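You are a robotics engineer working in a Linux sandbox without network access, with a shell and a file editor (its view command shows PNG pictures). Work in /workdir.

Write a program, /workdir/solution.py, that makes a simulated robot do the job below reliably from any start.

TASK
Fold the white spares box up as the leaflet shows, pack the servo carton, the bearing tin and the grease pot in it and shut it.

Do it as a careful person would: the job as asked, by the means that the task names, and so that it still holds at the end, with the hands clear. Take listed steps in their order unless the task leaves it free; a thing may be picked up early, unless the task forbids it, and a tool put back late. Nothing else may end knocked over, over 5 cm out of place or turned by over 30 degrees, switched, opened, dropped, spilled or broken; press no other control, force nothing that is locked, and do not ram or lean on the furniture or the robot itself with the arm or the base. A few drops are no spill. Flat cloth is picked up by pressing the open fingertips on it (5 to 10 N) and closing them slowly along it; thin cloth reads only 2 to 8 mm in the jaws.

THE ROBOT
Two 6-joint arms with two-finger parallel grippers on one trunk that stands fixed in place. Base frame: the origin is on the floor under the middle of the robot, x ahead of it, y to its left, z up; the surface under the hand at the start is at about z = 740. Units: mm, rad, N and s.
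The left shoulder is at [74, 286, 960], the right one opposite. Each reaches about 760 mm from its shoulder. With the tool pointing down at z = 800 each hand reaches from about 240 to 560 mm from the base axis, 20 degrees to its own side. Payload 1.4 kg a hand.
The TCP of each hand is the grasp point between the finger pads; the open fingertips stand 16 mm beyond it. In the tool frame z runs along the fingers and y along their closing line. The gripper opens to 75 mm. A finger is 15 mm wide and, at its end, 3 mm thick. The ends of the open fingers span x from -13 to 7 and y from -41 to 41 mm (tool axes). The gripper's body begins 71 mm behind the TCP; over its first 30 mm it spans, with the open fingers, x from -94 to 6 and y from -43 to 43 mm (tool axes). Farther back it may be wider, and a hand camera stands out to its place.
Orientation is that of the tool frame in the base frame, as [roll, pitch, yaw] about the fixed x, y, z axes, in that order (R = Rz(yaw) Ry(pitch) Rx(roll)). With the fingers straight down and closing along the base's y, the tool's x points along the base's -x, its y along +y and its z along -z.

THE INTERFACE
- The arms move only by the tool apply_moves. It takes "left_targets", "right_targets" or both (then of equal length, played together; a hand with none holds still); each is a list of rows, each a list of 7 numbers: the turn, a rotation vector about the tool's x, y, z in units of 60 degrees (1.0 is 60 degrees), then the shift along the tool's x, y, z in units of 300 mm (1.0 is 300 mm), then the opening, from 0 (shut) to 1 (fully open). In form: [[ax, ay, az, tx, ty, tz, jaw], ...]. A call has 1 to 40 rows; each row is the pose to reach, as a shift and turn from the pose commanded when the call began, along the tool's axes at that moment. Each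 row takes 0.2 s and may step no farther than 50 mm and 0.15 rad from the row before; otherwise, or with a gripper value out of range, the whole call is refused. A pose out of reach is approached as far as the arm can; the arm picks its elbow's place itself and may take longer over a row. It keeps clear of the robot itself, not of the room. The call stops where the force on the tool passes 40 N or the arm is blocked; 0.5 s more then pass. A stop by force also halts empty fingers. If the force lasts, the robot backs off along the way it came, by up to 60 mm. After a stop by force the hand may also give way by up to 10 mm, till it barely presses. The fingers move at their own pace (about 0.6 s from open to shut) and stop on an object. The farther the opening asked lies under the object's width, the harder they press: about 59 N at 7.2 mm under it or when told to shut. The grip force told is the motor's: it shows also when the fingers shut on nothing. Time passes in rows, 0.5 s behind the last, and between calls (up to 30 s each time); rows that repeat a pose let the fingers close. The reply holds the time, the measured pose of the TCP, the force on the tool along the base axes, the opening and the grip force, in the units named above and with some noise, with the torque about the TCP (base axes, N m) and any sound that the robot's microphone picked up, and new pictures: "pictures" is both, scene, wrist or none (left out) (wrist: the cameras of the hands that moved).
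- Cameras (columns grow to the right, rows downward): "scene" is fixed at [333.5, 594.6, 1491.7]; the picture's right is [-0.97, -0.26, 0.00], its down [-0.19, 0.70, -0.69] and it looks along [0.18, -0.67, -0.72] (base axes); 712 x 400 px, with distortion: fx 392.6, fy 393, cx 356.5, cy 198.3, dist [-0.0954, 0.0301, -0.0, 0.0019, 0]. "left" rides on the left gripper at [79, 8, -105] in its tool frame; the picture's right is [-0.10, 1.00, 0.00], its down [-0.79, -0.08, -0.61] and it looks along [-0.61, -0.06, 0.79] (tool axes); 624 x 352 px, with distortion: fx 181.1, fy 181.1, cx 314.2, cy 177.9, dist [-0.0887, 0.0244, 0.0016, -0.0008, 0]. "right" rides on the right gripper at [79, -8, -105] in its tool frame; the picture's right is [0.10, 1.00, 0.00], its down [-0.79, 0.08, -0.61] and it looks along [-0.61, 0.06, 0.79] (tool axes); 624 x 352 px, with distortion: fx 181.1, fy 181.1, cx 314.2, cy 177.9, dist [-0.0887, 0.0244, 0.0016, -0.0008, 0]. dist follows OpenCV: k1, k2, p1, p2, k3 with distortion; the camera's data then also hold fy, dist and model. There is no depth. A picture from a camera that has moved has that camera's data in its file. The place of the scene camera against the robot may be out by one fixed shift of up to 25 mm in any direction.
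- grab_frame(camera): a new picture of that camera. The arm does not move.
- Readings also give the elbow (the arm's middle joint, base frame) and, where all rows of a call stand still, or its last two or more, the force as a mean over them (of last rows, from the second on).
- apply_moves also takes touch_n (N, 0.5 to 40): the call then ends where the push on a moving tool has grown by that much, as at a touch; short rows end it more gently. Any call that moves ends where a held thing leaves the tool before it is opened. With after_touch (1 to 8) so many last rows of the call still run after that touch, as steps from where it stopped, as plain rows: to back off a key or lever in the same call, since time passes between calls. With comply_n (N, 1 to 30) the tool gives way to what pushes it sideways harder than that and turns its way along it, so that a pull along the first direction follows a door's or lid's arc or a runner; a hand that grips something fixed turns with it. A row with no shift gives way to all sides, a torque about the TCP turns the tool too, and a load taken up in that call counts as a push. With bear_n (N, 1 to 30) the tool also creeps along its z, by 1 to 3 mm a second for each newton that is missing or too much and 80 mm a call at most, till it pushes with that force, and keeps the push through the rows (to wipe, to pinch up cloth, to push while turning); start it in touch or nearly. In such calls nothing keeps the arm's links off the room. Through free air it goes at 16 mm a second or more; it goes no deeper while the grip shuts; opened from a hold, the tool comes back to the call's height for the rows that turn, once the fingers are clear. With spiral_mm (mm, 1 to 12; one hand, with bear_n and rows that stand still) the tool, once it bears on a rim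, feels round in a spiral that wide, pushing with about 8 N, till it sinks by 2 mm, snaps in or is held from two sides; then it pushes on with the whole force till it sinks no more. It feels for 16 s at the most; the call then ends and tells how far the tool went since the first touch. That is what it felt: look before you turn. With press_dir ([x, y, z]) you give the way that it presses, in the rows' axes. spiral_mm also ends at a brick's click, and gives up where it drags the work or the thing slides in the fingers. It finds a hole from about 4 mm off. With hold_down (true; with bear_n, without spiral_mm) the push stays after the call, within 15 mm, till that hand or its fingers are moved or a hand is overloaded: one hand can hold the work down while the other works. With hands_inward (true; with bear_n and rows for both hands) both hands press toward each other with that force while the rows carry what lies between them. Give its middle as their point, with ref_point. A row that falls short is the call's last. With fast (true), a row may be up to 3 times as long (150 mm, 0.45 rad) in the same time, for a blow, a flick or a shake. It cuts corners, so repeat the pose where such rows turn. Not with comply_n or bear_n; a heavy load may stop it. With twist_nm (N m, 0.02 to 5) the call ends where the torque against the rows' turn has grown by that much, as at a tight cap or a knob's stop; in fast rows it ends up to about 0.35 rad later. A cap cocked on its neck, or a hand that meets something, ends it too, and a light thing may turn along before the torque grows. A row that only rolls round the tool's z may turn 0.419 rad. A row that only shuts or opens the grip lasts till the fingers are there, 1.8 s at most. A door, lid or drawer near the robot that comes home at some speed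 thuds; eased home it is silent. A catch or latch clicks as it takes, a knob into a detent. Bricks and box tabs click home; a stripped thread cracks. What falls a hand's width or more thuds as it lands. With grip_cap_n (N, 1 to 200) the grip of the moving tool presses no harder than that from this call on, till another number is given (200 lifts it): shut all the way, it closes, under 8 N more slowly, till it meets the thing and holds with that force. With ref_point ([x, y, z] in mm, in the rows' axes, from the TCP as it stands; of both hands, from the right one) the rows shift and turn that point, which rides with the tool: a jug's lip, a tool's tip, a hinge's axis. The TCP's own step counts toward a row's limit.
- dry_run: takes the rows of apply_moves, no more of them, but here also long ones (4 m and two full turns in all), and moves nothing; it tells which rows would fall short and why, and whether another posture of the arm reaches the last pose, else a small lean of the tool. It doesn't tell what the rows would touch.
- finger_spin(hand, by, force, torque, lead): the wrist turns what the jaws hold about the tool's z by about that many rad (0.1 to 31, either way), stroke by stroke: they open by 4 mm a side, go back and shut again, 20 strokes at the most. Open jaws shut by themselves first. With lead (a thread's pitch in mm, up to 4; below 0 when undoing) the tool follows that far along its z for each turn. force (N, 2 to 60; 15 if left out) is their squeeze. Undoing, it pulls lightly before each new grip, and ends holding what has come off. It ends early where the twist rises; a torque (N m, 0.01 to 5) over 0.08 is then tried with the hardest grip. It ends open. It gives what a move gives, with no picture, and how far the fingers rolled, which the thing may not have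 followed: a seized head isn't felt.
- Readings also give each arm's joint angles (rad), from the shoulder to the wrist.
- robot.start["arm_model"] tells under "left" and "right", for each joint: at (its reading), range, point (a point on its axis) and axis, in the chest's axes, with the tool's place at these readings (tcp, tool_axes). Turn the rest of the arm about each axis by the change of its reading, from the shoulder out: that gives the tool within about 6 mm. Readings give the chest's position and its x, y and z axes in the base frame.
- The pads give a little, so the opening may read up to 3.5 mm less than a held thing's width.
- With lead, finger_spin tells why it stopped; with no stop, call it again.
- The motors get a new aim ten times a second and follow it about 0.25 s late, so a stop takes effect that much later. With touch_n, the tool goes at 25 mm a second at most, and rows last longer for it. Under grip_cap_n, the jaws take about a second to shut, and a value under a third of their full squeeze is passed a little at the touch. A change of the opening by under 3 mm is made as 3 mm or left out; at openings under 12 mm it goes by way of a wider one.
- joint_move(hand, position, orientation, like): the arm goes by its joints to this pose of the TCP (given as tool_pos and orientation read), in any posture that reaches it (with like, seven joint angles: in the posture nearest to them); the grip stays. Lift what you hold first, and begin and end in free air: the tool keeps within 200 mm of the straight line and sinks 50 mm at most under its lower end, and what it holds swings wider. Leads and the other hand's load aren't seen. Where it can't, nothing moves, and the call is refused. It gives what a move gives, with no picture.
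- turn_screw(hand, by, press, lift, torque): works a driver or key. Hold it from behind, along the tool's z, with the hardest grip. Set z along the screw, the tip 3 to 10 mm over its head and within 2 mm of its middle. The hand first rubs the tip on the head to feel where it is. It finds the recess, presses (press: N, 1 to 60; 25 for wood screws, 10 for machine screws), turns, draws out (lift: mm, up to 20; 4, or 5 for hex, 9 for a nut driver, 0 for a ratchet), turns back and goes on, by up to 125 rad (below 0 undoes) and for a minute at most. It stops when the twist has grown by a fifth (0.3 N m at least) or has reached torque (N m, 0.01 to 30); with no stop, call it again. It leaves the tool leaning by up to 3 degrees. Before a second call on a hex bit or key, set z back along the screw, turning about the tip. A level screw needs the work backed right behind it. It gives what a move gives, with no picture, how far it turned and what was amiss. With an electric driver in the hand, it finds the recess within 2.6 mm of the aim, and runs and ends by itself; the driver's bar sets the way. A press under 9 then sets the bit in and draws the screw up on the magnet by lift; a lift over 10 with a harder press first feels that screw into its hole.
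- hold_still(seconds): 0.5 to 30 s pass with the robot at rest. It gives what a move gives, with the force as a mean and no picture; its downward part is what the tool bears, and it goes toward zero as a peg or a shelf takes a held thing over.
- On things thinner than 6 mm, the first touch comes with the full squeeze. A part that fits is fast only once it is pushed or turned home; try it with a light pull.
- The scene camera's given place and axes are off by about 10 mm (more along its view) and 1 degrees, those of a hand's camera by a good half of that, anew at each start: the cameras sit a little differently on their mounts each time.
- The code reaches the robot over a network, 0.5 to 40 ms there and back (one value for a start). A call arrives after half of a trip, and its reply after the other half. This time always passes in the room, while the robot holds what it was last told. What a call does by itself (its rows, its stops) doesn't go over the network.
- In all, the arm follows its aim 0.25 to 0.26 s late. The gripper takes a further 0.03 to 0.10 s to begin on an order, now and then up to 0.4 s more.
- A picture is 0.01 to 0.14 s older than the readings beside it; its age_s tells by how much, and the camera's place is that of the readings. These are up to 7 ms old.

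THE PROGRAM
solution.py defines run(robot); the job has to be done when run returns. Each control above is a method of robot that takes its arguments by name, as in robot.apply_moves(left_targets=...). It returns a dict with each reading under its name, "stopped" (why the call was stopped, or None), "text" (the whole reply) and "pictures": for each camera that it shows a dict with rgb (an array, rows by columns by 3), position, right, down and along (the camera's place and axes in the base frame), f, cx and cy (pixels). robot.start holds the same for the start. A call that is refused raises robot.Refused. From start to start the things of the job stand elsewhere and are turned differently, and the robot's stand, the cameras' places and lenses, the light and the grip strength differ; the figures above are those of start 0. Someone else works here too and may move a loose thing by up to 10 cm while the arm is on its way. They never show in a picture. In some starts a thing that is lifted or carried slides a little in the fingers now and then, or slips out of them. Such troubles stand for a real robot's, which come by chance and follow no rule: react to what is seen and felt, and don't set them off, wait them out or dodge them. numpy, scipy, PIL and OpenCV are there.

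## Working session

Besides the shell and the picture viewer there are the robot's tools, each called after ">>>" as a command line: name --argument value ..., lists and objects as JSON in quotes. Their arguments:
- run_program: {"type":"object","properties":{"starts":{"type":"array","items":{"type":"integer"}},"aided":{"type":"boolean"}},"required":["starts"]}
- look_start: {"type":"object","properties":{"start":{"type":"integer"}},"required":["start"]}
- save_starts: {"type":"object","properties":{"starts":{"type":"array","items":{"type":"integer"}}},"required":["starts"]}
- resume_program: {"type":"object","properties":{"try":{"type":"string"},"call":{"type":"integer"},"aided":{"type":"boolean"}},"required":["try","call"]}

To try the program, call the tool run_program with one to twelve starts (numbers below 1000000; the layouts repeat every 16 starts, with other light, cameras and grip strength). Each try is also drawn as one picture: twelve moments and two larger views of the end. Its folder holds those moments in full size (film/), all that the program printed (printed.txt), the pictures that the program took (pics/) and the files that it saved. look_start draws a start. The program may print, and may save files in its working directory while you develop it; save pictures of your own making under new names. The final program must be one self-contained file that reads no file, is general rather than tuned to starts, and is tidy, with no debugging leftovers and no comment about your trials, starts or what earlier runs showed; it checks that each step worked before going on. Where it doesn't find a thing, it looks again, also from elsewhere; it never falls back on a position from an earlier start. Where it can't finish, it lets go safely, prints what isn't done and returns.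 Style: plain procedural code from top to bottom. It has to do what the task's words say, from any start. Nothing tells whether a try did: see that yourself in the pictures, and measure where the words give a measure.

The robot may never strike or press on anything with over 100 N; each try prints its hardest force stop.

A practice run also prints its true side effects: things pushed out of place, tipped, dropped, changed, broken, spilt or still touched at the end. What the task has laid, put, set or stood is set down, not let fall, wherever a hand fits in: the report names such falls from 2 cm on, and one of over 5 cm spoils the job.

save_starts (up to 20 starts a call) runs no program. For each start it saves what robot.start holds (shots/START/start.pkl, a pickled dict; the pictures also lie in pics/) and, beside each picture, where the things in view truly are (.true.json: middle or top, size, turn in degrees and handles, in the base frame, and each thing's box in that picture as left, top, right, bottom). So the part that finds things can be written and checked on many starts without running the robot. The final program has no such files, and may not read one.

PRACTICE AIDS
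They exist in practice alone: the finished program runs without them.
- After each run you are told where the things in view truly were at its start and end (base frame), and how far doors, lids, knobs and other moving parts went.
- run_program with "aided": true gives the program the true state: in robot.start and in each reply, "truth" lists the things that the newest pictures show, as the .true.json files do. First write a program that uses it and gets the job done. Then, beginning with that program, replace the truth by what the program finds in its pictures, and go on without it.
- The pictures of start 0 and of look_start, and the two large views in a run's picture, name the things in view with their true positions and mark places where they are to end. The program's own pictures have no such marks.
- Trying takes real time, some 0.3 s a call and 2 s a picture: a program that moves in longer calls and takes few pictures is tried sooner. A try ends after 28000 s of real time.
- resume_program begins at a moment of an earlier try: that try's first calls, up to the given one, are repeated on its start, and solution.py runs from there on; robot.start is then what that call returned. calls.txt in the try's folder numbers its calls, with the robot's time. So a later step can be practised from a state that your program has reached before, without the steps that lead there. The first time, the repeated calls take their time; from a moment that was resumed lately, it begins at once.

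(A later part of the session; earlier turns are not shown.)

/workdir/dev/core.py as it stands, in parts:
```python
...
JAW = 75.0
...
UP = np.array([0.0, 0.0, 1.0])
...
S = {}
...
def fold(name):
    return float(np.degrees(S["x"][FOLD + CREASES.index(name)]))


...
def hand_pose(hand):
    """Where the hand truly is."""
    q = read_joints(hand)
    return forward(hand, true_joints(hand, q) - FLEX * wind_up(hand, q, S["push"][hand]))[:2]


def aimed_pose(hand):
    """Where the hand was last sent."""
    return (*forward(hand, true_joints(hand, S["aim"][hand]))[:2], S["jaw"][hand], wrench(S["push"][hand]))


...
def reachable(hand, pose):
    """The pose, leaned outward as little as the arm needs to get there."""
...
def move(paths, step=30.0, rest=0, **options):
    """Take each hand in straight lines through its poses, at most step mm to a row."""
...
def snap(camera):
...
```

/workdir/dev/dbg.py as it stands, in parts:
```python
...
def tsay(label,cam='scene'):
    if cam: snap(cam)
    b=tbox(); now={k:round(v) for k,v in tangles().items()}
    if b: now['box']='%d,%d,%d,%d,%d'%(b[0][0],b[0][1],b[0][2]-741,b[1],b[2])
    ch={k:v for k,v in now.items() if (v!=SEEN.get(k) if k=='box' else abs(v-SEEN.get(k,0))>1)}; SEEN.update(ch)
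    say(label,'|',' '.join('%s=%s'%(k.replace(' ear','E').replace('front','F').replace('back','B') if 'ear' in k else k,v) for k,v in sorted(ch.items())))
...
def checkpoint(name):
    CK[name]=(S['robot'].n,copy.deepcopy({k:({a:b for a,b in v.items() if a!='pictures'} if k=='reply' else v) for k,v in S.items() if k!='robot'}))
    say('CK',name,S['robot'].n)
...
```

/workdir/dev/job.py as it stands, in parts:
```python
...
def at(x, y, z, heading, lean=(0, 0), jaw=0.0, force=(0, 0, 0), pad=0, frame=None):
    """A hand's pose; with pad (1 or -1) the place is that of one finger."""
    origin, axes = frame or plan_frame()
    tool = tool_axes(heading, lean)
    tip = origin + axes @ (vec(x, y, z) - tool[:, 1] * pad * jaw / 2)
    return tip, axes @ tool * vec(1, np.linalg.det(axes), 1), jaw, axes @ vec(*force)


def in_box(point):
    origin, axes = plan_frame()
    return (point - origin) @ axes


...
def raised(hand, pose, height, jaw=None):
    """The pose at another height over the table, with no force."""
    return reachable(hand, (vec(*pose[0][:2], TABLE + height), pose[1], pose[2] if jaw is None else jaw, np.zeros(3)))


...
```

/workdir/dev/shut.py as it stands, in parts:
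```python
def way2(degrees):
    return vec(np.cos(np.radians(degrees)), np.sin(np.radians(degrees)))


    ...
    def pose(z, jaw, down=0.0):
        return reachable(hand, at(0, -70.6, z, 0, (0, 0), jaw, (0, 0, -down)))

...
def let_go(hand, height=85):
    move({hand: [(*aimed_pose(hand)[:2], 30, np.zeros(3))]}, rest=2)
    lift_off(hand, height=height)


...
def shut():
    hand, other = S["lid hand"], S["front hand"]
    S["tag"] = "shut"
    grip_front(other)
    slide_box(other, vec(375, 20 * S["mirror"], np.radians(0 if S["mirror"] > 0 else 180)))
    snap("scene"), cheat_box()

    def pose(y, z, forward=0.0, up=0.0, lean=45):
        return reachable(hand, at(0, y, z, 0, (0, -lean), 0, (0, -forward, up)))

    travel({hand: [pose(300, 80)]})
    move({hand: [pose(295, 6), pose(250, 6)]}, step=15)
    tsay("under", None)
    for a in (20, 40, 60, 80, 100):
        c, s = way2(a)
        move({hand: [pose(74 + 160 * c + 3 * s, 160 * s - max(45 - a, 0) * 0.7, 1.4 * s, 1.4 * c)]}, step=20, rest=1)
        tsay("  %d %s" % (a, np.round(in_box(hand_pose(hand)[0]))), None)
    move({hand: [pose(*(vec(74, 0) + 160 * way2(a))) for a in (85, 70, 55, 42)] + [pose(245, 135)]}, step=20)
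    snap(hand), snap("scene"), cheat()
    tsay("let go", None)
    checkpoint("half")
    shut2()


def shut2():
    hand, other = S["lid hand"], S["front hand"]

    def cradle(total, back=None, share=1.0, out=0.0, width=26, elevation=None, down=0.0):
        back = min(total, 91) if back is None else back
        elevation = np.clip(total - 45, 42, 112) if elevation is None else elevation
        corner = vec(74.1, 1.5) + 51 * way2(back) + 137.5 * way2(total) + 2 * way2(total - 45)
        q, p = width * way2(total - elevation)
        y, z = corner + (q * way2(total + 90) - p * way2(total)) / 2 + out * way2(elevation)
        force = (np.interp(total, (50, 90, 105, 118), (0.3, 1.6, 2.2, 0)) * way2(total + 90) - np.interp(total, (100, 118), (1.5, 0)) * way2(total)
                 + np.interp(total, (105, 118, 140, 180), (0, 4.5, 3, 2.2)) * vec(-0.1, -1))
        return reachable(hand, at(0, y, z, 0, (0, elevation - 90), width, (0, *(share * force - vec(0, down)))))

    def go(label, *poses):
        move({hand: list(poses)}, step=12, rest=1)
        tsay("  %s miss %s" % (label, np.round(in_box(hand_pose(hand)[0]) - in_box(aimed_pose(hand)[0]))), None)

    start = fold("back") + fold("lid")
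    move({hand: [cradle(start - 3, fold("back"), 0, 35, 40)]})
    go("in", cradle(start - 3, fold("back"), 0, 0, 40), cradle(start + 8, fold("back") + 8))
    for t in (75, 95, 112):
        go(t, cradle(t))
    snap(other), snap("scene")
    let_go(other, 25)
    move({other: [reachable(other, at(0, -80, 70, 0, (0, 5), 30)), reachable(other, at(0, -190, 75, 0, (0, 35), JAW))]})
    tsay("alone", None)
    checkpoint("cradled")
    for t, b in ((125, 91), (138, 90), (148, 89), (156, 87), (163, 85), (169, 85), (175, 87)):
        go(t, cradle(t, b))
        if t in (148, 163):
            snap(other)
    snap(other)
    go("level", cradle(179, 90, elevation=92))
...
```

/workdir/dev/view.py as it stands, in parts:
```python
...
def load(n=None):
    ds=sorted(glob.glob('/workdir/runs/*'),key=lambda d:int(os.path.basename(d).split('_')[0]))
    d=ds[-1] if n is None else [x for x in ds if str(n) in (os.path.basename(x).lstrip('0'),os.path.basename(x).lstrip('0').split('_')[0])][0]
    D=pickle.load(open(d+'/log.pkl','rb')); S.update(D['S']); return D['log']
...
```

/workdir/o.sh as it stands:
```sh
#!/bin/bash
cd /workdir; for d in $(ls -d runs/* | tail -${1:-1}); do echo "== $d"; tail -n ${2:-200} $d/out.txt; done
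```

View /workdir/pics/a.png

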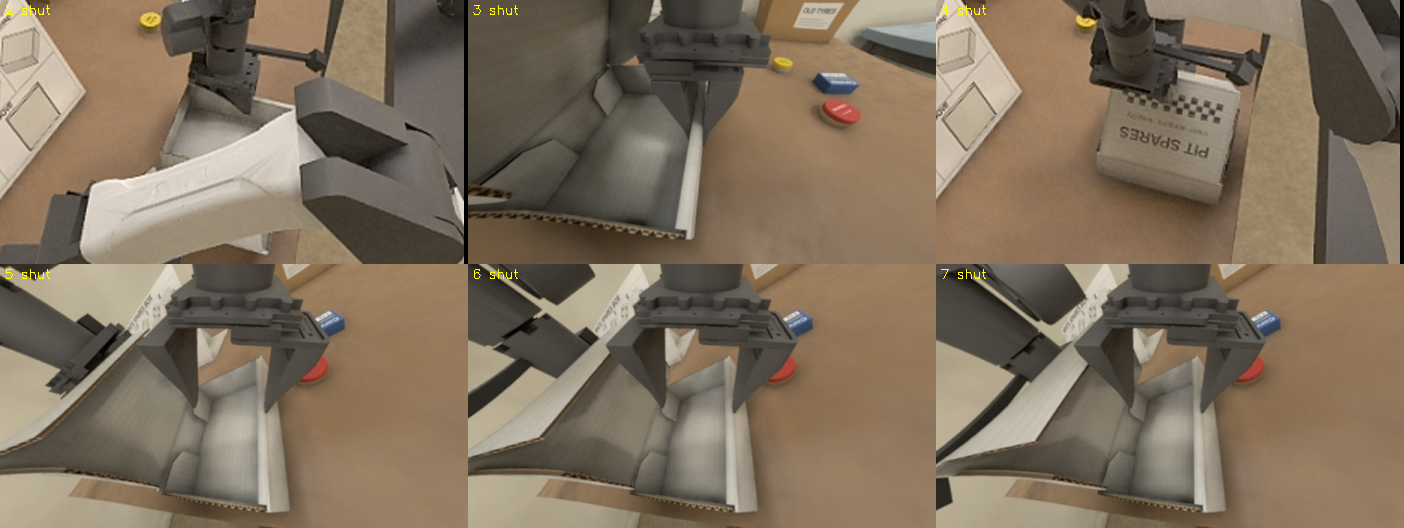

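```bash
cd /workdir && python - <<'E'
s=open('dev/shut.py').read()
s=s.replace('''    start = fold("back") + fold("lid")
    move({hand: [cradle(start - 3, fold("back"), 0, 35, 40)]})
    go("in", cradle(start - 3, fold("back"), 0, 0, 40), cradle(start + 8, fold("back") + 8))
''','''    start = 52
    move({hand: [cradle(start, 48, 0, 45, 70, 52)]})
    go("in", cradle(start, 48, 0, 16, 70, 52))
    go("in", cradle(start + 14, 62, 1, 6, 50), cradle(start + 20, 68))
    snap(hand), snap("scene")
''')
s=s.replace("np.interp(total, (105, 118, 140, 180), (0, 4.5, 3, 2.2))","np.interp(total, (100, 112, 140, 180), (0, 5, 3.5, 2.5))")
s=s.replace('''    let_go(other, 25)
''','''    let_go(other, 30)
    tsay("open", None)
''')
s=s.replace("reachable(other, at(0, -80, 70, 0, (0, 5), 30)), reachable(other, at(0, -190, 75, 0, (0, 35), JAW))","reachable(other, at(0, -76, 74, 0, (0, 14), 30)), reachable(other, at(0, -190, 100, 0, (0, 35), JAW))")
open('dev/shut.py','w').write(s)
E
./mk.sh dev/core.py dev/job.py dev/lid.py dev/nip.py dev/shut.py dev/x5.py dev/dbg.py && ./rs.py 40 half shut2
```

```text
try 040_start0 call 422
```

>>> resume_program --try "040_start0" --call 422 --aided true

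```text
start 0: the program ran to its end; ended at 705 s after 31 calls; force stops 0; side effects: none; picture: runs/041_start0/film.png
truly, at the start (base frame, mm): white spares box middle [419.0, -33.0, 741.0], turned 28.0 degrees; servo carton middle [520.0, -328.0, 750.0], turned 93.0 degrees; white spares box inside top [418.0, -31.0, 743.0], turned 28.0 degrees; bearing tin middle [435.0, -281.0, 749.0], turned -64.0 degrees; grease pot middle [580.0, -243.0, 750.0], turned -107.0 degrees; white spares box left back ear middle [269.0, -1.0, 741.0], turned to 0.0 degrees (shut 90.0, open 0.0); white spares box left lid wing middle [231.0, 90.0, 741.0], turned to 0.0 degrees (shut 90.0, open 0.0); white spares box back wall middle [372.0, 55.0, 741.0], turned to -0.0 degrees (shut 90.0, open 0.0); white spares box lid middle [326.0, 138.0, 741.0], turned to -0.0 degrees (shut 90.0, open 0.0); white spares box left front ear middle [364.0, -177.0, 741.0], turned to -0.0 degrees (shut 90.0, open 0.0); white spares box left side middle [316.0, -89.0, 741.0], turned to 0.0 degrees (shut 90.0, open 0.0); white spares box lid flap middle [284.0, 217.0, 741.0], turned to 0.0 degrees (shut 90.0, open 0.0); white spares box right lid wing middle [418.0, 191.0, 741.0], turned to 0.0 degrees (shut 90.0, open 0.0); white spares box right back ear middle [475.0, 110.0, 741.0], turned to 0.0 degrees (shut 90.0, open 0.0); white spares box wall top middle [480.0, -146.0, 741.0], turned to -0.0 degrees (shut 90.0, open 0.0); white spares box inner wall middle [494.0, -171.0, 741.0], turned to -0.0 degrees (shut 90.0, open 0.0)
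truly, at the end (base frame, mm): white spares box middle [380.0, -2.0, 741.0], turned -3.0 degrees; servo carton middle [520.0, -328.0, 750.0], turned 93.0 degrees; white spares box inside top [380.0, 0.0, 743.0], turned -3.0 degrees; bearing tin middle [435.0, -281.0, 749.0], turned -64.0 degrees; grease pot middle [580.0, -243.0, 750.0], turned -107.0 degrees; white spares box wall top middle [376.0, -73.0, 793.0], turned to 81.6 degrees (shut 90.0, open 0.0); white spares box inner wall middle [376.0, -69.0, 768.0], turned to 97.5 degrees (shut 90.0, open 0.0); white spares box front wall middle [376.0, -76.0, 767.0], turned to 89.5 degrees (shut 90.0, open 0.0); white spares box left front ear middle [314.0, -69.0, 768.0], turned to 89.6 degrees (shut 90.0, open 0.0); white spares box right side middle [472.0, -7.0, 767.0], turned to 88.9 degrees (shut 90.0, open 0.0); white spares box left side middle [288.0, 3.0, 767.0], turned to 88.9 degrees (shut 90.0, open 0.0); white spares box right back ear middle [447.0, 64.0, 768.0], turned to 92.7 degrees (shut 90.0, open 0.0); white spares box left back ear middle [321.0, 71.0, 768.0], turned to 91.5 degrees (shut 90.0, open 0.0); white spares box back wall middle [385.0, 94.0, 756.0], turned to 33.4 degrees (shut 90.0, open 0.0); white spares box lid middle [390.0, 170.0, 810.0], turned to 2.9 degrees (shut 90.0, open 0.0); white spares box right lid wing middle [474.0, 157.0, 828.0], turned to 94.2 degrees (shut 90.0, open 0.0)
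truly, parts that move: white spares box left back ear turns from 90 (shut) to 0 (open) degrees: 0 at the start, 0 to 91.6 on the way, 91.5 at the end; white spares box left lid wing turns from 90 (shut) to 0 (open) degrees: 0 at the start, 0 to 93 on the way, 92.9 at the end; white spares box back wall turns from 90 (shut) to 0 (open) degrees: -0 at the start, -0 to 36.1 on the way, 33.4 at the end; white spares box lid turns from 90 (shut) to 0 (open) degrees: -0 at the start, -0 to 13.6 on the way, 2.9 at the end; white spares box left front ear turns from 90 (shut) to 0 (open) degrees: -0 at the start, -0 to 89.9 on the way, 89.6 at the end; white spares box left side turns from 90 (shut) to 0 (open) degrees: 0 at the start, 0 to 88.9 on the way, 88.9 at the end; white spares box lid flap turns from 90 (shut) to 0 (open) degrees: 0 at the start, 0 to 93.5 on the way, 93.4 at the end; white spares box right lid wing turns from 90 (shut) to 0 (open) degrees: 0 at the start, 0 to 94.2 on the way, 94.2 at the end
```

```bash
cd /workdir && ./o.sh; cd dev; python view.py - ; python view.py - 0:9
```

```text
== runs/041_start0
  in miss [-0. -1. -0.] | box=380,-1,0,-3,0 flap=93 front=90 FE+=90 FE-=90 inner=98 lid=4 side+=89 side-=89 top=83 wing+=94 wing-=93
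  in miss [-1.  0. -4.] | 
  75 miss [-1. -1. -5.] | BE-=92
  95 miss [-2. -2. -3.] | BE+=93
  112 miss [ -5.   7. -20.] | back=36 box=380,0,0,-3,0
open | 
alone | 
CK cradled 435
  125 miss [ -2.   5. -14.] | 
  138 miss [ -1.   1. -13.] | 
  148 miss [ -4.   2. -16.] | 
  156 miss [ -2.   0. -12.] | 
  163 miss [-1. -2. -9.] | 
  169 miss [ -3.   1. -13.] | 
  175 miss [-2.  1. -7.] | box=380,-1,0,-3,0
  level miss [ -3.   5. -13.] | back=34
  press miss [ -8.  17. -33.] | box=380,-2,0,-3,0
CK pressed 448
free | 
later | 
CK end 453
0 l shut  | 1 s shut  | 2 r shut  | 3 s shut  | 4 r shut  | 5 r shut  | 6 r shut  | 7 r shut  | 8 s shut  | 9 r shut  | 10 s shut 
```

View /workdir/pics/a.png

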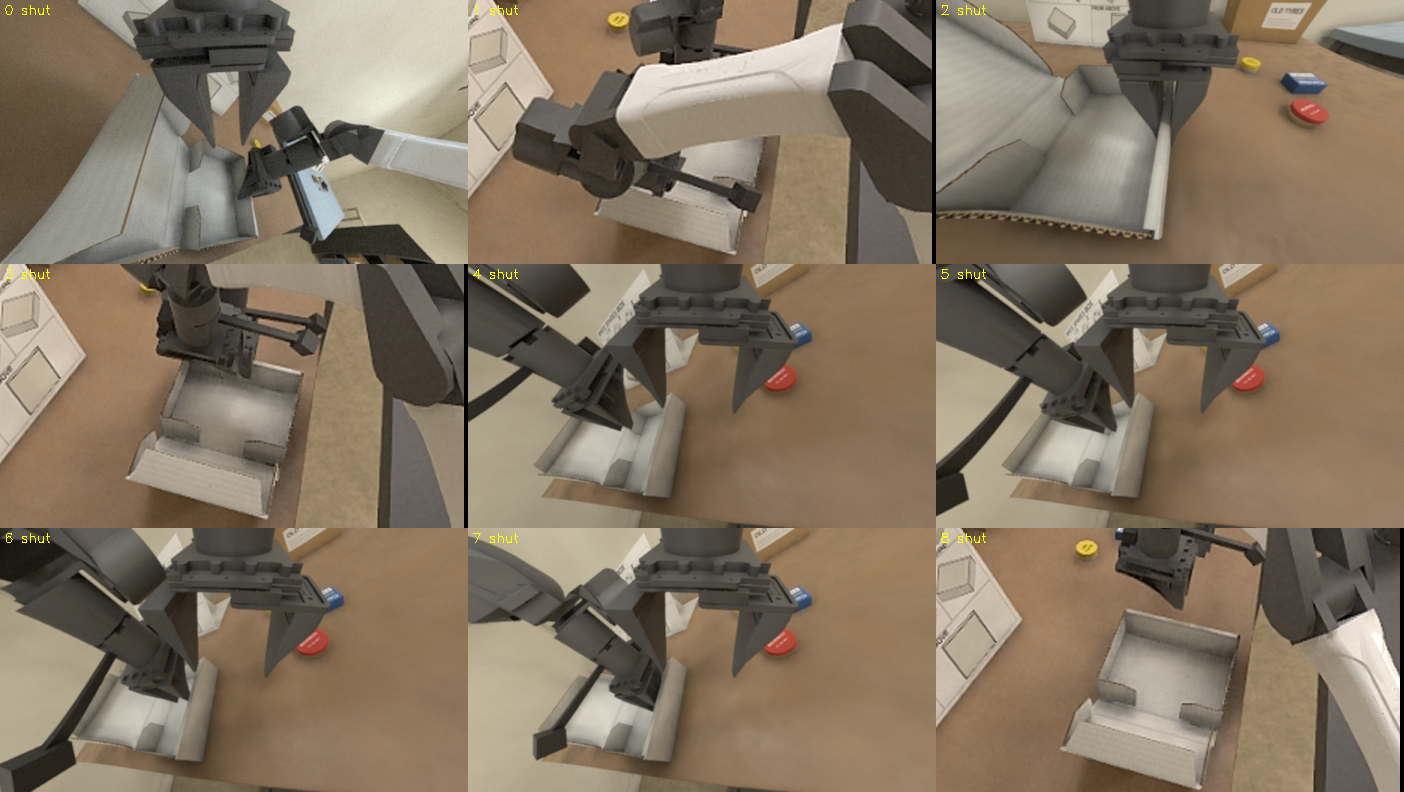

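```bash
cd /workdir && python - <<'E'
s=open('dev/shut.py').read()
a=s.index('    for a in (20, 40, 60, 80, 100):'); b=s.index('def shut2')
s=s[:a]+'''    for a in (20, 40, 60, 80):
        c, s = way2(a)
        move({hand: [pose(74 + 160 * c + 3 * s, 160 * s - max(45 - a, 0) * 0.7, 1.4 * s, 1.4 * c)]}, step=20, rest=1)
        tsay("  %d %s" % (a, np.round(in_box(hand_pose(hand)[0]))), None)
    checkpoint("half")
    shut2()


'''+s[b:]
a=s.index('    start = 52'); b=s.index('    snap(other), snap("scene")')
s=s[:a]+'''    tip, tool, jaw, force = cradle(86, 79, width=42)
    go("over", (tip + 13 * UP, tool, jaw, force))
    snap(hand), snap(other)
    go(100, cradle(100, 88, width=34))
    go(112, cradle(112))
'''+s[b:]
open('dev/shut.py','w').write(s)
E
./mk.sh dev/core.py dev/job.py dev/lid.py dev/nip.py dev/shut.py dev/x5.py dev/dbg.py && ./rs.py 39 end shut
```

```text
try 039_start0 call 405
```

>>> resume_program --try "039_start0" --call 405 --aided true

```text
start 0: the program ran to its end; ended at 696 s after 41 calls; force stops 0; side effects: spares box lid is still touched; picture: runs/042_start0/film.png
truly, at the start (base frame, mm): white spares box middle [419.0, -33.0, 741.0], turned 28.0 degrees; servo carton middle [520.0, -328.0, 750.0], turned 93.0 degrees; white spares box inside top [418.0, -31.0, 743.0], turned 28.0 degrees; bearing tin middle [435.0, -281.0, 749.0], turned -64.0 degrees; grease pot middle [580.0, -243.0, 750.0], turned -107.0 degrees; white spares box left back ear middle [269.0, -1.0, 741.0], turned to 0.0 degrees (shut 90.0, open 0.0); white spares box left lid wing middle [231.0, 90.0, 741.0], turned to 0.0 degrees (shut 90.0, open 0.0); white spares box back wall middle [372.0, 55.0, 741.0], turned to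 -0.0 degrees (shut 90.0, open 0.0); white spares box lid middle [326.0, 138.0, 741.0], turned to -0.0 degrees (shut 90.0, open 0.0); white spares box left front ear middle [364.0, -177.0, 741.0], turned to -0.0 degrees (shut 90.0, open 0.0); white spares box left side middle [316.0, -89.0, 741.0], turned to 0.0 degrees (shut 90.0, open 0.0); white spares box lid flap middle [284.0, 217.0, 741.0], turned to 0.0 degrees (shut 90.0, open 0.0); white spares box right lid wing middle [418.0, 191.0, 741.0], turned to 0.0 degrees (shut 90.0, open 0.0); white spares box right back ear middle [475.0, 110.0, 741.0], turned to 0.0 degrees (shut 90.0, open 0.0); white spares box wall top middle [480.0, -146.0, 741.0], turned to -0.0 degrees (shut 90.0, open 0.0); white spares box inner wall middle [494.0, -171.0, 741.0], turned to -0.0 degrees (shut 90.0, open 0.0)
truly, at the end (base frame, mm): white spares box middle [379.0, -8.0, 741.0], turned -2.0 degrees; servo carton middle [520.0, -328.0, 750.0], turned 93.0 degrees; bearing tin middle [435.0, -281.0, 749.0], turned -64.0 degrees; grease pot middle [580.0, -243.0, 750.0], turned -107.0 degrees; white spares box lid flap middle [377.0, -52.0, 852.0], turned to 93.6 degrees (shut 90.0, open 0.0); white spares box lid middle [380.0, 16.0, 831.0], turned to 62.7 degrees (shut 90.0, open 0.0); white spares box wall top middle [376.0, -79.0, 793.0], turned to 81.5 degrees (shut 90.0, open 0.0); white spares box right lid wing middle [465.0, -1.0, 817.0], turned to 94.1 degrees (shut 90.0, open 0.0); white spares box front wall middle [376.0, -82.0, 767.0], turned to 89.5 degrees (shut 90.0, open 0.0); white spares box left lid wing middle [293.0, 6.0, 817.0], turned to 92.8 degrees (shut 90.0, open 0.0); white spares box right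 side middle [470.0, -11.0, 767.0], turned to 89.8 degrees (shut 90.0, open 0.0); white spares box left side middle [287.0, -4.0, 767.0], turned to 89.7 degrees (shut 90.0, open 0.0); white spares box back wall middle [382.0, 69.0, 767.0], turned to 82.8 degrees (shut 90.0, open 0.0); white spares box right back ear middle [445.0, 61.0, 767.0], turned to 89.2 degrees (shut 90.0, open 0.0); white spares box left back ear middle [319.0, 66.0, 767.0], turned to 89.1 degrees (shut 90.0, open 0.0); leaflet middle [780.0, 129.0, 873.0], turned -102.0 degrees
truly, parts that move: white spares box left back ear turns from 90 (shut) to 0 (open) degrees: 0 at the start, 0 to 91.6 on the way, 89.1 at the end; white spares box left lid wing turns from 90 (shut) to 0 (open) degrees: 0 at the start, 0 to 93 on the way, 92.8 at the end; white spares box back wall turns from 90 (shut) to 0 (open) degrees: -0 at the start, -0 to 90.5 on the way, 82.8 at the end; white spares box lid turns from 90 (shut) to 0 (open) degrees: -0 at the start, -0 to 95.1 on the way, 62.7 at the end; white spares box left front ear turns from 90 (shut) to 0 (open) degrees: -0 at the start, -0 to 90 on the way, 89.6 at the end; white spares box left side turns from 90 (shut) to 0 (open) degrees: 0 at the start, 0 to 89.7 on the way, 89.7 at the end; white spares box lid flap turns from 90 (shut) to 0 (open) degrees: 0 at the start, 0 to 124.3 on the way, 93.6 at the end; white spares box right lid wing turns from 90 (shut) to 0 (open) degrees: 0 at the start, 0 to 94.2 on the way, 94.1 at the end
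```

```bash
cd /workdir && ./o.sh; cd dev; python view.py - ; python view.py - 1:10
```

```text
== runs/042_start0
under | box=380,1,0,-3,0 flap=94 front=90 FE+=90 FE-=90 inner=98 side+=89 side-=89 top=83 wing+=94 wing-=93
  20 [  2. 225.  39.] | box=380,0,0,-3,0 lid=5
  40 [ -0. 196. 103.] | 
  60 [ -1. 153. 140.] | lid=8
  80 [ -0. 103. 155.] | lid=10
CK half 418
  over miss [-2.  1. -8.] | box=380,0,1,-3,0
  100 miss [-1. -2. -2.] | back=88 box=380,0,0,-3,0 flap=99 lid=12
  112 miss [-1.  2. -9.] | back=90 flap=124 lid=22
open | 
alone | BE+=93 BE-=92
CK cradled 428
  125 miss [-1.  3. -9.] | lid=35
  138 miss [-1.  3. -8.] | lid=50
  148 miss [-0.  1. -7.] | box=379,-1,0,-3,0 flap=121 lid=61
  156 miss [-0.  1. -5.] | lid=68
  163 miss [ 1. -1. -2.] | box=379,0,0,-2,0 flap=118 lid=74
  169 miss [-3.  4. -5.] | box=376,7,0,-1,0 flap=112 lid=82
  175 miss [-3.  6.  2.] | flap=110 lid=86
  level miss [-2.  7. -1.] | back=88 BE-=90 box=376,6,0,-1,0 flap=94 lid=92
  press miss [-1.  9. -3.] | box=377,7,0,-1,0 lid=95
CK pressed 441
free | back=83 box=379,-8,0,-2,0 lid=63
later | BE+=89
CK end 446
0 s shut  | 1 l shut  | 2 r shut  | 3 r shut  | 4 s shut  | 5 r shut  | 6 r shut  | 7 r shut  | 8 r shut  | 9 s shut  | 10 r shut  | 11 s shut 
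```

View /workdir/pics/a.png

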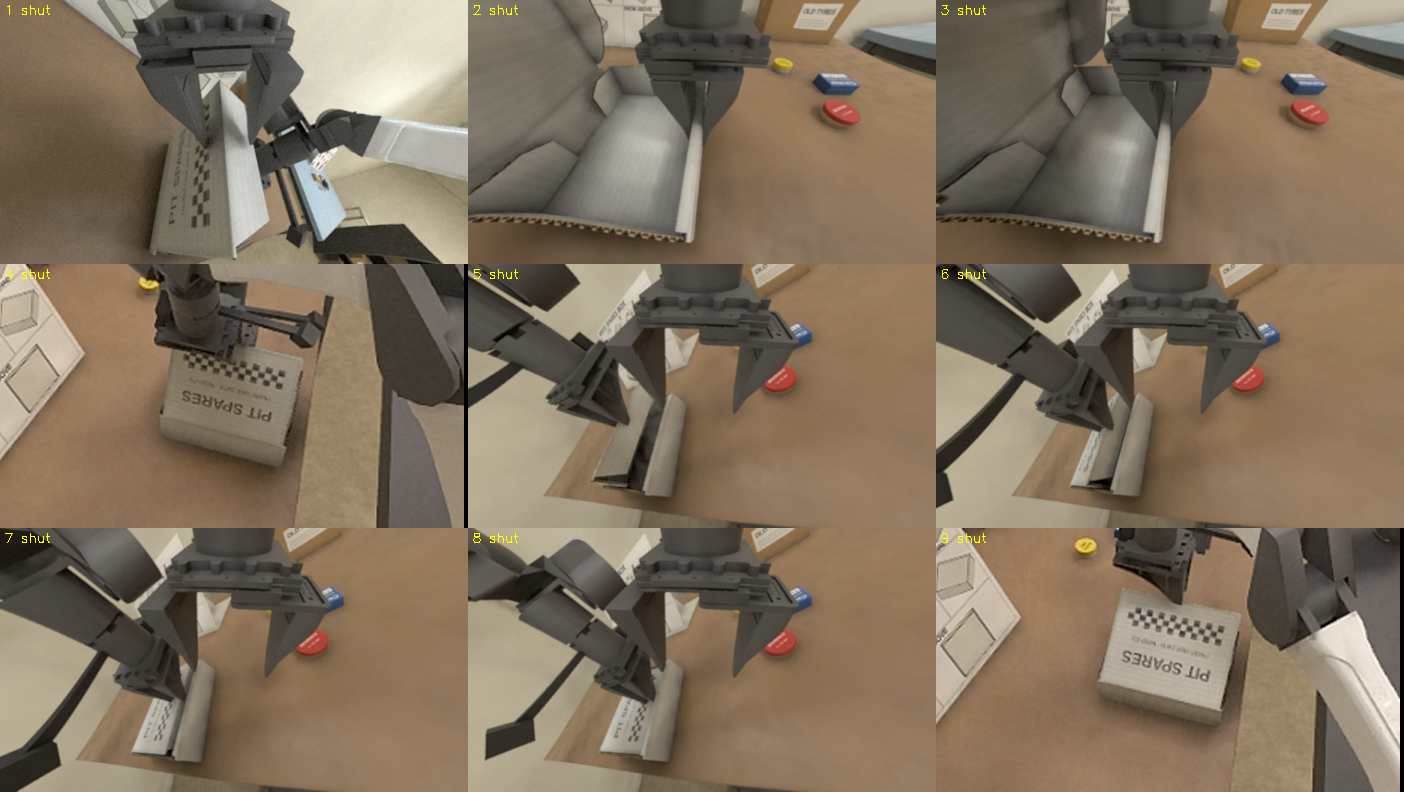

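```bash
cd /workdir
cat > dev/x10.py <<'E'
def creep():
    hand, other = S["lid hand"], S["front hand"]
    for i in range(5):
        S["reply"] = S["robot"].hold_still(seconds=30)
    tsay("held", None)
    move({hand: [(*aimed_pose(hand)[:3], np.zeros(3))]})
    for z in (70, 100, 140, 180, 215):
        move({hand: [raised(hand, aimed_pose(hand), z)]}, rest=1)
        tsay("z%d" % z, None)
    snap("scene"), snap(other)
    tsay("free", None)
    for i in range(3):
        S["reply"] = S["robot"].hold_still(seconds=10)
        tsay("later")
E
./mk.sh dev/core.py dev/job.py dev/lid.py dev/nip.py dev/shut.py dev/x10.py dev/x5.py dev/dbg.py && ./rs.py 42 pressed creep; ls pics
```

```text
try 042_start0 call 441
a.png
b.png
blank0.png
leaf0.png
m0.png
m1.png
m2.png
m3.png
rect.png
```

>>> resume_program --try "042_start0" --call 441 --aided true

```text
start 0: the program ran to its end; ended at 880 s after 19 calls; force stops 0; side effects: none; picture: runs/043_start0/film.png
truly, at the start (base frame, mm): white spares box middle [419.0, -33.0, 741.0], turned 28.0 degrees; servo carton middle [520.0, -328.0, 750.0], turned 93.0 degrees; white spares box inside top [418.0, -31.0, 743.0], turned 28.0 degrees; bearing tin middle [435.0, -281.0, 749.0], turned -64.0 degrees; grease pot middle [580.0, -243.0, 750.0], turned -107.0 degrees; white spares box left back ear middle [269.0, -1.0, 741.0], turned to 0.0 degrees (shut 90.0, open 0.0); white spares box left lid wing middle [231.0, 90.0, 741.0], turned to 0.0 degrees (shut 90.0, open 0.0); white spares box back wall middle [372.0, 55.0, 741.0], turned to -0.0 degrees (shut 90.0, open 0.0); white spares box lid middle [326.0, 138.0, 741.0], turned to -0.0 degrees (shut 90.0, open 0.0); white spares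 box left front ear middle [364.0, -177.0, 741.0], turned to -0.0 degrees (shut 90.0, open 0.0); white spares box left side middle [316.0, -89.0, 741.0], turned to 0.0 degrees (shut 90.0, open 0.0); white spares box lid flap middle [284.0, 217.0, 741.0], turned to 0.0 degrees (shut 90.0, open 0.0); white spares box right lid wing middle [418.0, 191.0, 741.0], turned to 0.0 degrees (shut 90.0, open 0.0); white spares box right back ear middle [475.0, 110.0, 741.0], turned to 0.0 degrees (shut 90.0, open 0.0); white spares box wall top middle [480.0, -146.0, 741.0], turned to -0.0 degrees (shut 90.0, open 0.0); white spares box inner wall middle [494.0, -171.0, 741.0], turned to -0.0 degrees (shut 90.0, open 0.0)
truly, at the end (base frame, mm): white spares box middle [378.0, 0.0, 741.0], turned -2.0 degrees; servo carton middle [520.0, -328.0, 750.0], turned 93.0 degrees; white spares box inside top [378.0, 1.0, 743.0], turned -2.0 degrees; bearing tin middle [435.0, -281.0, 749.0], turned -64.0 degrees; grease pot middle [580.0, -243.0, 750.0], turned -107.0 degrees; white spares box lid flap middle [380.0, 45.0, 905.0], turned to 93.5 degrees (shut 90.0, open 0.0); white spares box wall top middle [376.0, -71.0, 793.0], turned to 81.5 degrees (shut 90.0, open 0.0); white spares box front wall middle [376.0, -75.0, 767.0], turned to 89.5 degrees (shut 90.0, open 0.0); white spares box inner wall middle [377.0, -68.0, 768.0], turned to 97.6 degrees (shut 90.0, open 0.0); white spares box left front ear middle [314.0, -70.0, 767.0], turned to 89.6 degrees (shut 90.0, open 0.0); white spares box right front ear middle [439.0, -73.0, 767.0], turned to 89.6 degrees (shut 90.0, open 0.0); white spares box lid middle [381.0, 86.0, 847.0], turned to 56.7 degrees (shut 90.0,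 open 0.0); white spares box left lid wing middle [294.0, 69.0, 844.0], turned to 91.3 degrees (shut 90.0, open 0.0); white spares box right lid wing middle [466.0, 64.0, 844.0], turned to 92.5 degrees (shut 90.0, open 0.0); white spares box left side middle [287.0, 2.0, 767.0], turned to 89.8 degrees (shut 90.0, open 0.0); white spares box right side middle [470.0, -3.0, 767.0], turned to 89.8 degrees (shut 90.0, open 0.0)
truly, parts that move: white spares box left back ear turns from 90 (shut) to 0 (open) degrees: 0 at the start, 0 to 91.6 on the way, 91.5 at the end; white spares box left lid wing turns from 90 (shut) to 0 (open) degrees: 0 at the start, 0 to 93 on the way, 91.3 at the end; white spares box back wall turns from 90 (shut) to 0 (open) degrees: -0 at the start, -0 to 90.5 on the way, 90.5 at the end; white spares box lid turns from 90 (shut) to 0 (open) degrees: -0 at the start, -0 to 95.6 on the way, 56.7 at the end; white spares box left front ear turns from 90 (shut) to 0 (open) degrees: -0 at the start, -0 to 90 on the way, 89.6 at the end; white spares box left side turns from 90 (shut) to 0 (open) degrees: 0 at the start, 0 to 89.8 on the way, 89.8 at the end; white spares box lid flap turns from 90 (shut) to 0 (open) degrees: 0 at the start, 0 to 124.3 on the way, 93.5 at the end; white spares box right lid wing turns from 90 (shut) to 0 (open) degrees: 0 at the start, 0 to 94.2 on the way, 92.5 at the end
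```

```bash
cd /workdir && ./o.sh
```

```text
== runs/043_start0
held | back=88 BE-=90 box=377,7,0,-1,0 flap=95 front=90 lid=95 side+=90 side-=90 top=82 wing-=93
z70 | box=378,4,0,-1,0 FE+=90 FE-=90 inner=98 lid=88 wing+=92 wing-=91
z100 | box=378,1,0,-1,0 lid=74
z140 | box=378,0,0,-2,0 lid=57
z180 | 
z215 | 
free | 
later | 
later | 
later | 
CK end 460
```

View /workdir/pics/leaf0.png

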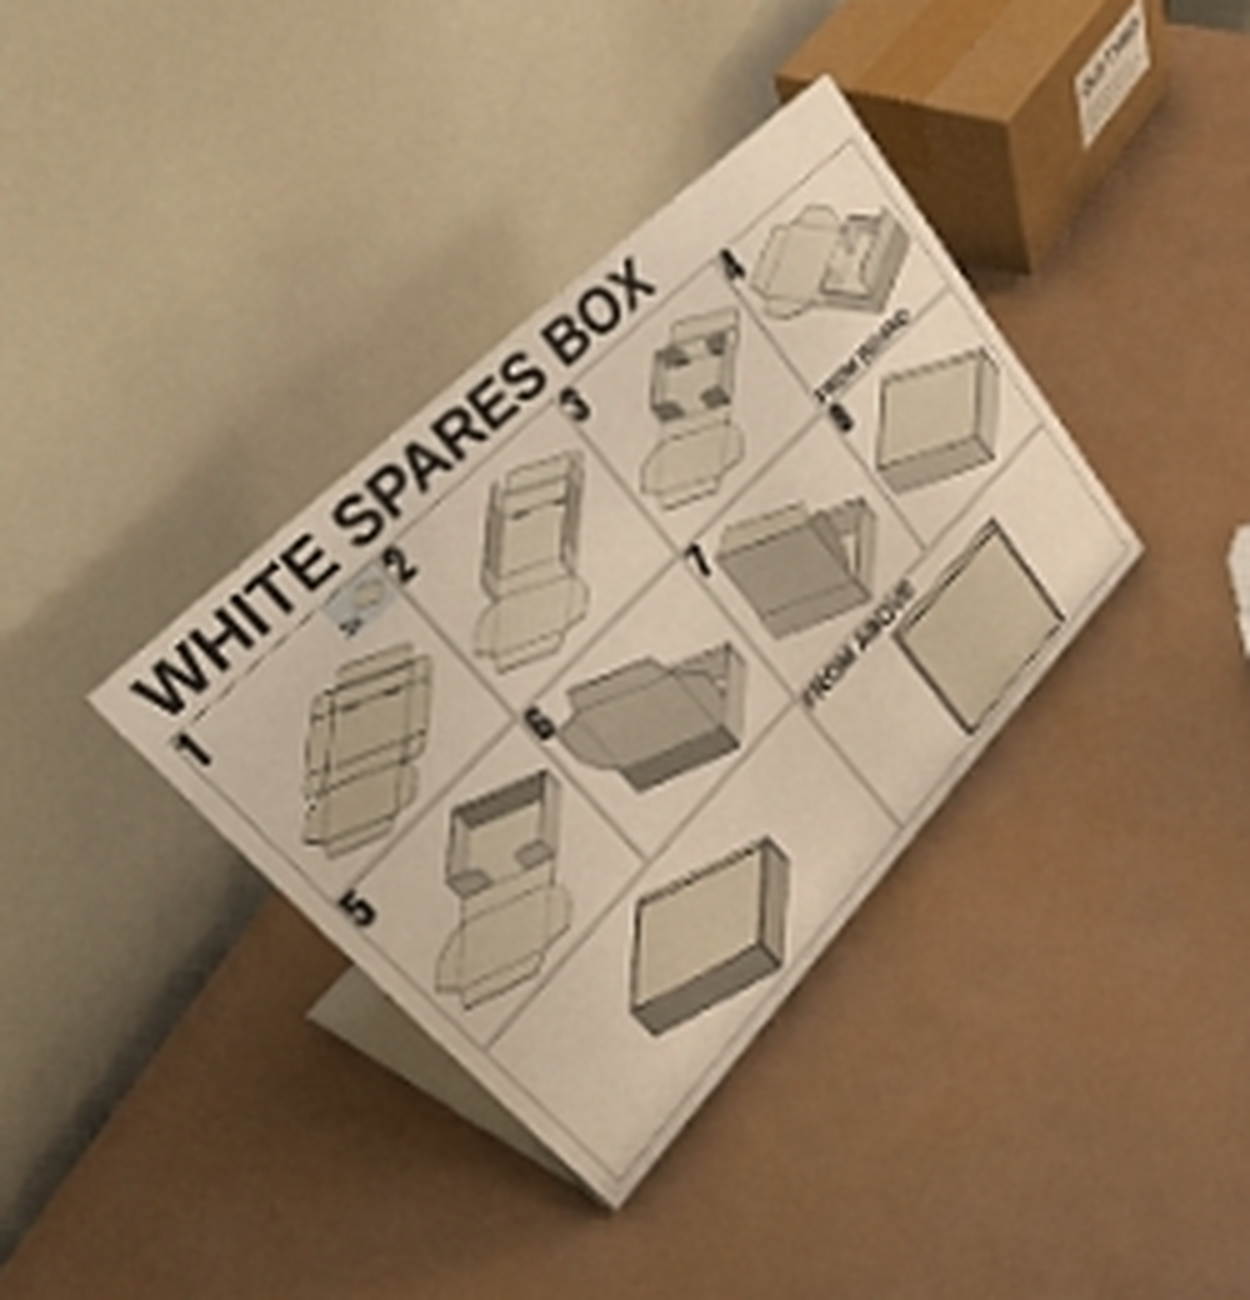

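```bash
cd /workdir && python - <<'E'
import json,glob
t=json.load(open(glob.glob('shots/0/pics/*scene.true.json')[0]))
for x in (t if isinstance(t,list) else t['things']):
    print({k:v for k,v in x.items() if k not in('box',)})
E
```

```text
{'name': 'white spares box', 'centre': [419.0, -33.0, 741.0], 'size': [183.0, 148.0, 3.0], 'yaw': 28.0, 'tilt': 0, 'foot_top_z': [740.0, 743.0]}
{'name': 'servo carton', 'centre': [520.0, -328.0, 750.0], 'size': [56.0, 42.0, 21.0], 'yaw': 93.0, 'tilt': 0, 'foot_top_z': [740.0, 761.0]}
{'name': 'white spares box inside', 'top': [418.0, -31.0, 743.0], 'size': [156.0, 111.0], 'yaw': 28.0}
{'name': 'bearing tin', 'centre': [435.0, -281.0, 749.0], 'size': [48.0, 48.0, 19.0], 'yaw': -64.0, 'tilt': 0, 'foot_top_z': [740.0, 759.0]}
{'name': 'grease pot', 'centre': [580.0, -243.0, 750.0], 'size': [39.0, 39.0, 20.0], 'yaw': -107.0, 'tilt': 0, 'foot_top_z': [740.0, 760.0]}
{'name': 'white spares box left back ear', 'centre': [269.0, -1.0, 741.0], 'handles': [[267.0, 23.0, 741.0]], 'moves': 'turns', 'axis': [0.88, 0.48, 0.0], 'pivot': [282.0, -27.0, 741.0], 'now': 0.0, 'shut_open': [90.0, 0.0]}
{'name': 'white spares box left lid wing', 'centre': [231.0, 90.0, 741.0], 'handles': [[212.0, 93.0, 741.0]], 'moves': 'turns', 'axis': [-0.48, 0.88, 0.0], 'pivot': [250.0, 96.0, 741.0], 'now': 0.0, 'shut_open': [90.0, 0.0]}
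{'name': 'white spares box back wall', 'centre': [372.0, 55.0, 741.0], 'moves': 'turns', 'axis': [0.88, 0.48, 0.0], 'pivot': [384.0, 32.0, 741.0], 'now': -0.0, 'shut_open': [90.0, 0.0]}
{'name': 'white spares box lid', 'centre': [326.0, 138.0, 741.0], 'moves': 'turns', 'axis': [0.88, 0.48, 0.0], 'pivot': [359.0, 77.0, 741.0], 'now': -0.0, 'shut_open': [90.0, 0.0]}
{'name': 'white spares box left front ear', 'centre': [364.0, -177.0, 741.0], 'handles': [[384.0, -192.0, 741.0]], 'moves': 'turns', 'axis': [-0.88, -0.48, 0.0], 'pivot': [349.0, -151.0, 741.0], 'now': -0.0, 'shut_open': [90.0, 0.0]}
{'name': 'white spares box left side', 'centre': [316.0, -89.0, 741.0], 'moves': 'turns', 'axis': [-0.48, 0.88, 0.0], 'pivot': [339.0, -77.0, 741.0], 'now': 0.0, 'shut_open': [90.0, 0.0]}
{'name': 'white spares box lid flap', 'centre': [284.0, 217.0, 741.0], 'handles': [[277.0, 229.0, 741.0]], 'moves': 'turns', 'axis': [0.88, 0.48, 0.0], 'pivot': [294.0, 198.0, 741.0], 'now': 0.0, 'shut_open': [90.0, 0.0]}
{'name': 'white spares box right lid wing', 'centre': [418.0, 191.0, 741.0], 'handles': [[426.0, 209.0, 741.0]], 'moves': 'turns', 'axis': [0.48, -0.88, 0.0], 'pivot': [403.0, 179.0, 741.0], 'now': 0.0, 'shut_open': [90.0, 0.0]}
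{'name': 'white spares box right back ear', 'centre': [475.0, 110.0, 741.0], 'handles': [[460.0, 127.0, 741.0]], 'moves': 'turns', 'axis': [0.88, 0.48, 0.0], 'pivot': [489.0, 85.0, 741.0], 'now': 0.0, 'shut_open': [90.0, 0.0]}
{'name': 'white spares box wall top', 'centre': [480.0, -146.0, 741.0], 'moves': 'turns', 'axis': [-0.88, -0.48, 0.0], 'pivot': [479.0, -143.0, 741.0], 'now': -0.0, 'shut_open': [90.0, 0.0]}
{'name': 'white spares box inner wall', 'centre': [494.0, -171.0, 741.0], 'handles': [[502.0, -186.0, 741.0]], 'moves': 'turns', 'axis': [-0.88, -0.48, 0.0], 'pivot': [482.0, -149.0, 741.0], 'now': -0.0, 'shut_open': [90.0, 0.0]}
```

```bash
cd /workdir && cat runs/033_start0/out.txt; sed -n 1,60p runs/039_start0/out.txt | cut -c1-120
```

```text
  pressed [-86.  29.  30.] | BE+=72 BE-=172 box=391,16,0,22,0 front=90 FE-=90 inner=97 side+=89 side-=89 top=83
  back | BE-=92
  pressed [83. 29. 32.] | BE+=172 box=392,16,0,21,0
  back | BE+=93
CK pressed 241
pinched 8.8 39.8 | 
moved 103 | box=377,-119,1,-3,0 FE+=90
[ 3.826e+02 -1.013e+02 -1.000e-01]
tilted | box=375,-125,12,-2,9
under | box=378,-126,0,-3,0 lid=7
  30 [ -1. 241.  84.] | flap=4 lid=16
  45 [ -0. 209. 135.] | 
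  60 [ -1. 171. 164.] | box=378,-126,1,-3,0 flap=2
  75 [  1. 123. 184.] | box=378,-126,0,-3,0
  90 [ -1.  75. 189.] | back=76
  103 [ -1.  31. 185.] | back=90 lid=14
CK upright 254
let go | lid=4
CK raised 256
  45 [  0. 164.  84.] | back=35
  30 [ -1. 183.  59.] | back=24 lid=2
  15 [ -2. 198.  28.] | back=10
  0 [ -3. 200.   3.] | back=0 box=378,-125,0,-3,0 lid=0
flattened once | back=3
later | 
free | 
CK flat 268
CK end 268
  touch [48.  1.] off 7.0 | back=6 BE+=93 BE-=92 box=378,-123,9,-4,7 flap=94 inner=97 side+=89 side-=89 top=82 wing+=94 
  aim 43 m97 l0.0 got 35 [34. 13.] F[-5.  2.  0.] | wing-=32
  aim 53 m103 l0.2 got 39 [32. 16.] F[-6.  0. -1.] | wing-=37
  aim 57 m119 l0.8 got 44 [30. 18.] F[-6.  2.  0.] | wing-=41
  aim 62 m134 l1.2 got 49 [27. 21.] F[-6.  2. -0.] | wing-=47
  aim 67 m148 l1.3 got 52 [25. 23.] F[-6.  2.  1.] | wing-=51
  aim 70 m165 l1.3 got 56 [23. 24.] F[-9.  3.  4.] | wing-=55
  aim 74 m182 l1.3 got 59 [21. 26.] F[-9.  3.  5.] | wing-=58
  aim 77 m199 l1.2 got 61 [20. 26.] F[-10.   3.   8.] | wing-=60
  aim 79 m218 l0.6 got 90 [ 0. 31.] F[-4.  3.  3.] | box=379,-123,9,-4,7 wing-=89
  aim 108 m195 l0.3 got 128 [-21.  29.] F[-6.  1.  1.] | wing-=131
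  aim 146 m156 l0.2 got 153 [-32.  18.] F[-4.  1.  4.] | wing-=159
  aim 170 m137 l0.1 got 165 [-34.  11.] F[-3.  1.  8.] | wing-=172
  off | wing-=93
wing- | box=378,-123,0,-4,0 front=90 FE+=90 FE-=90
CK wing- 405
CK end 405
```

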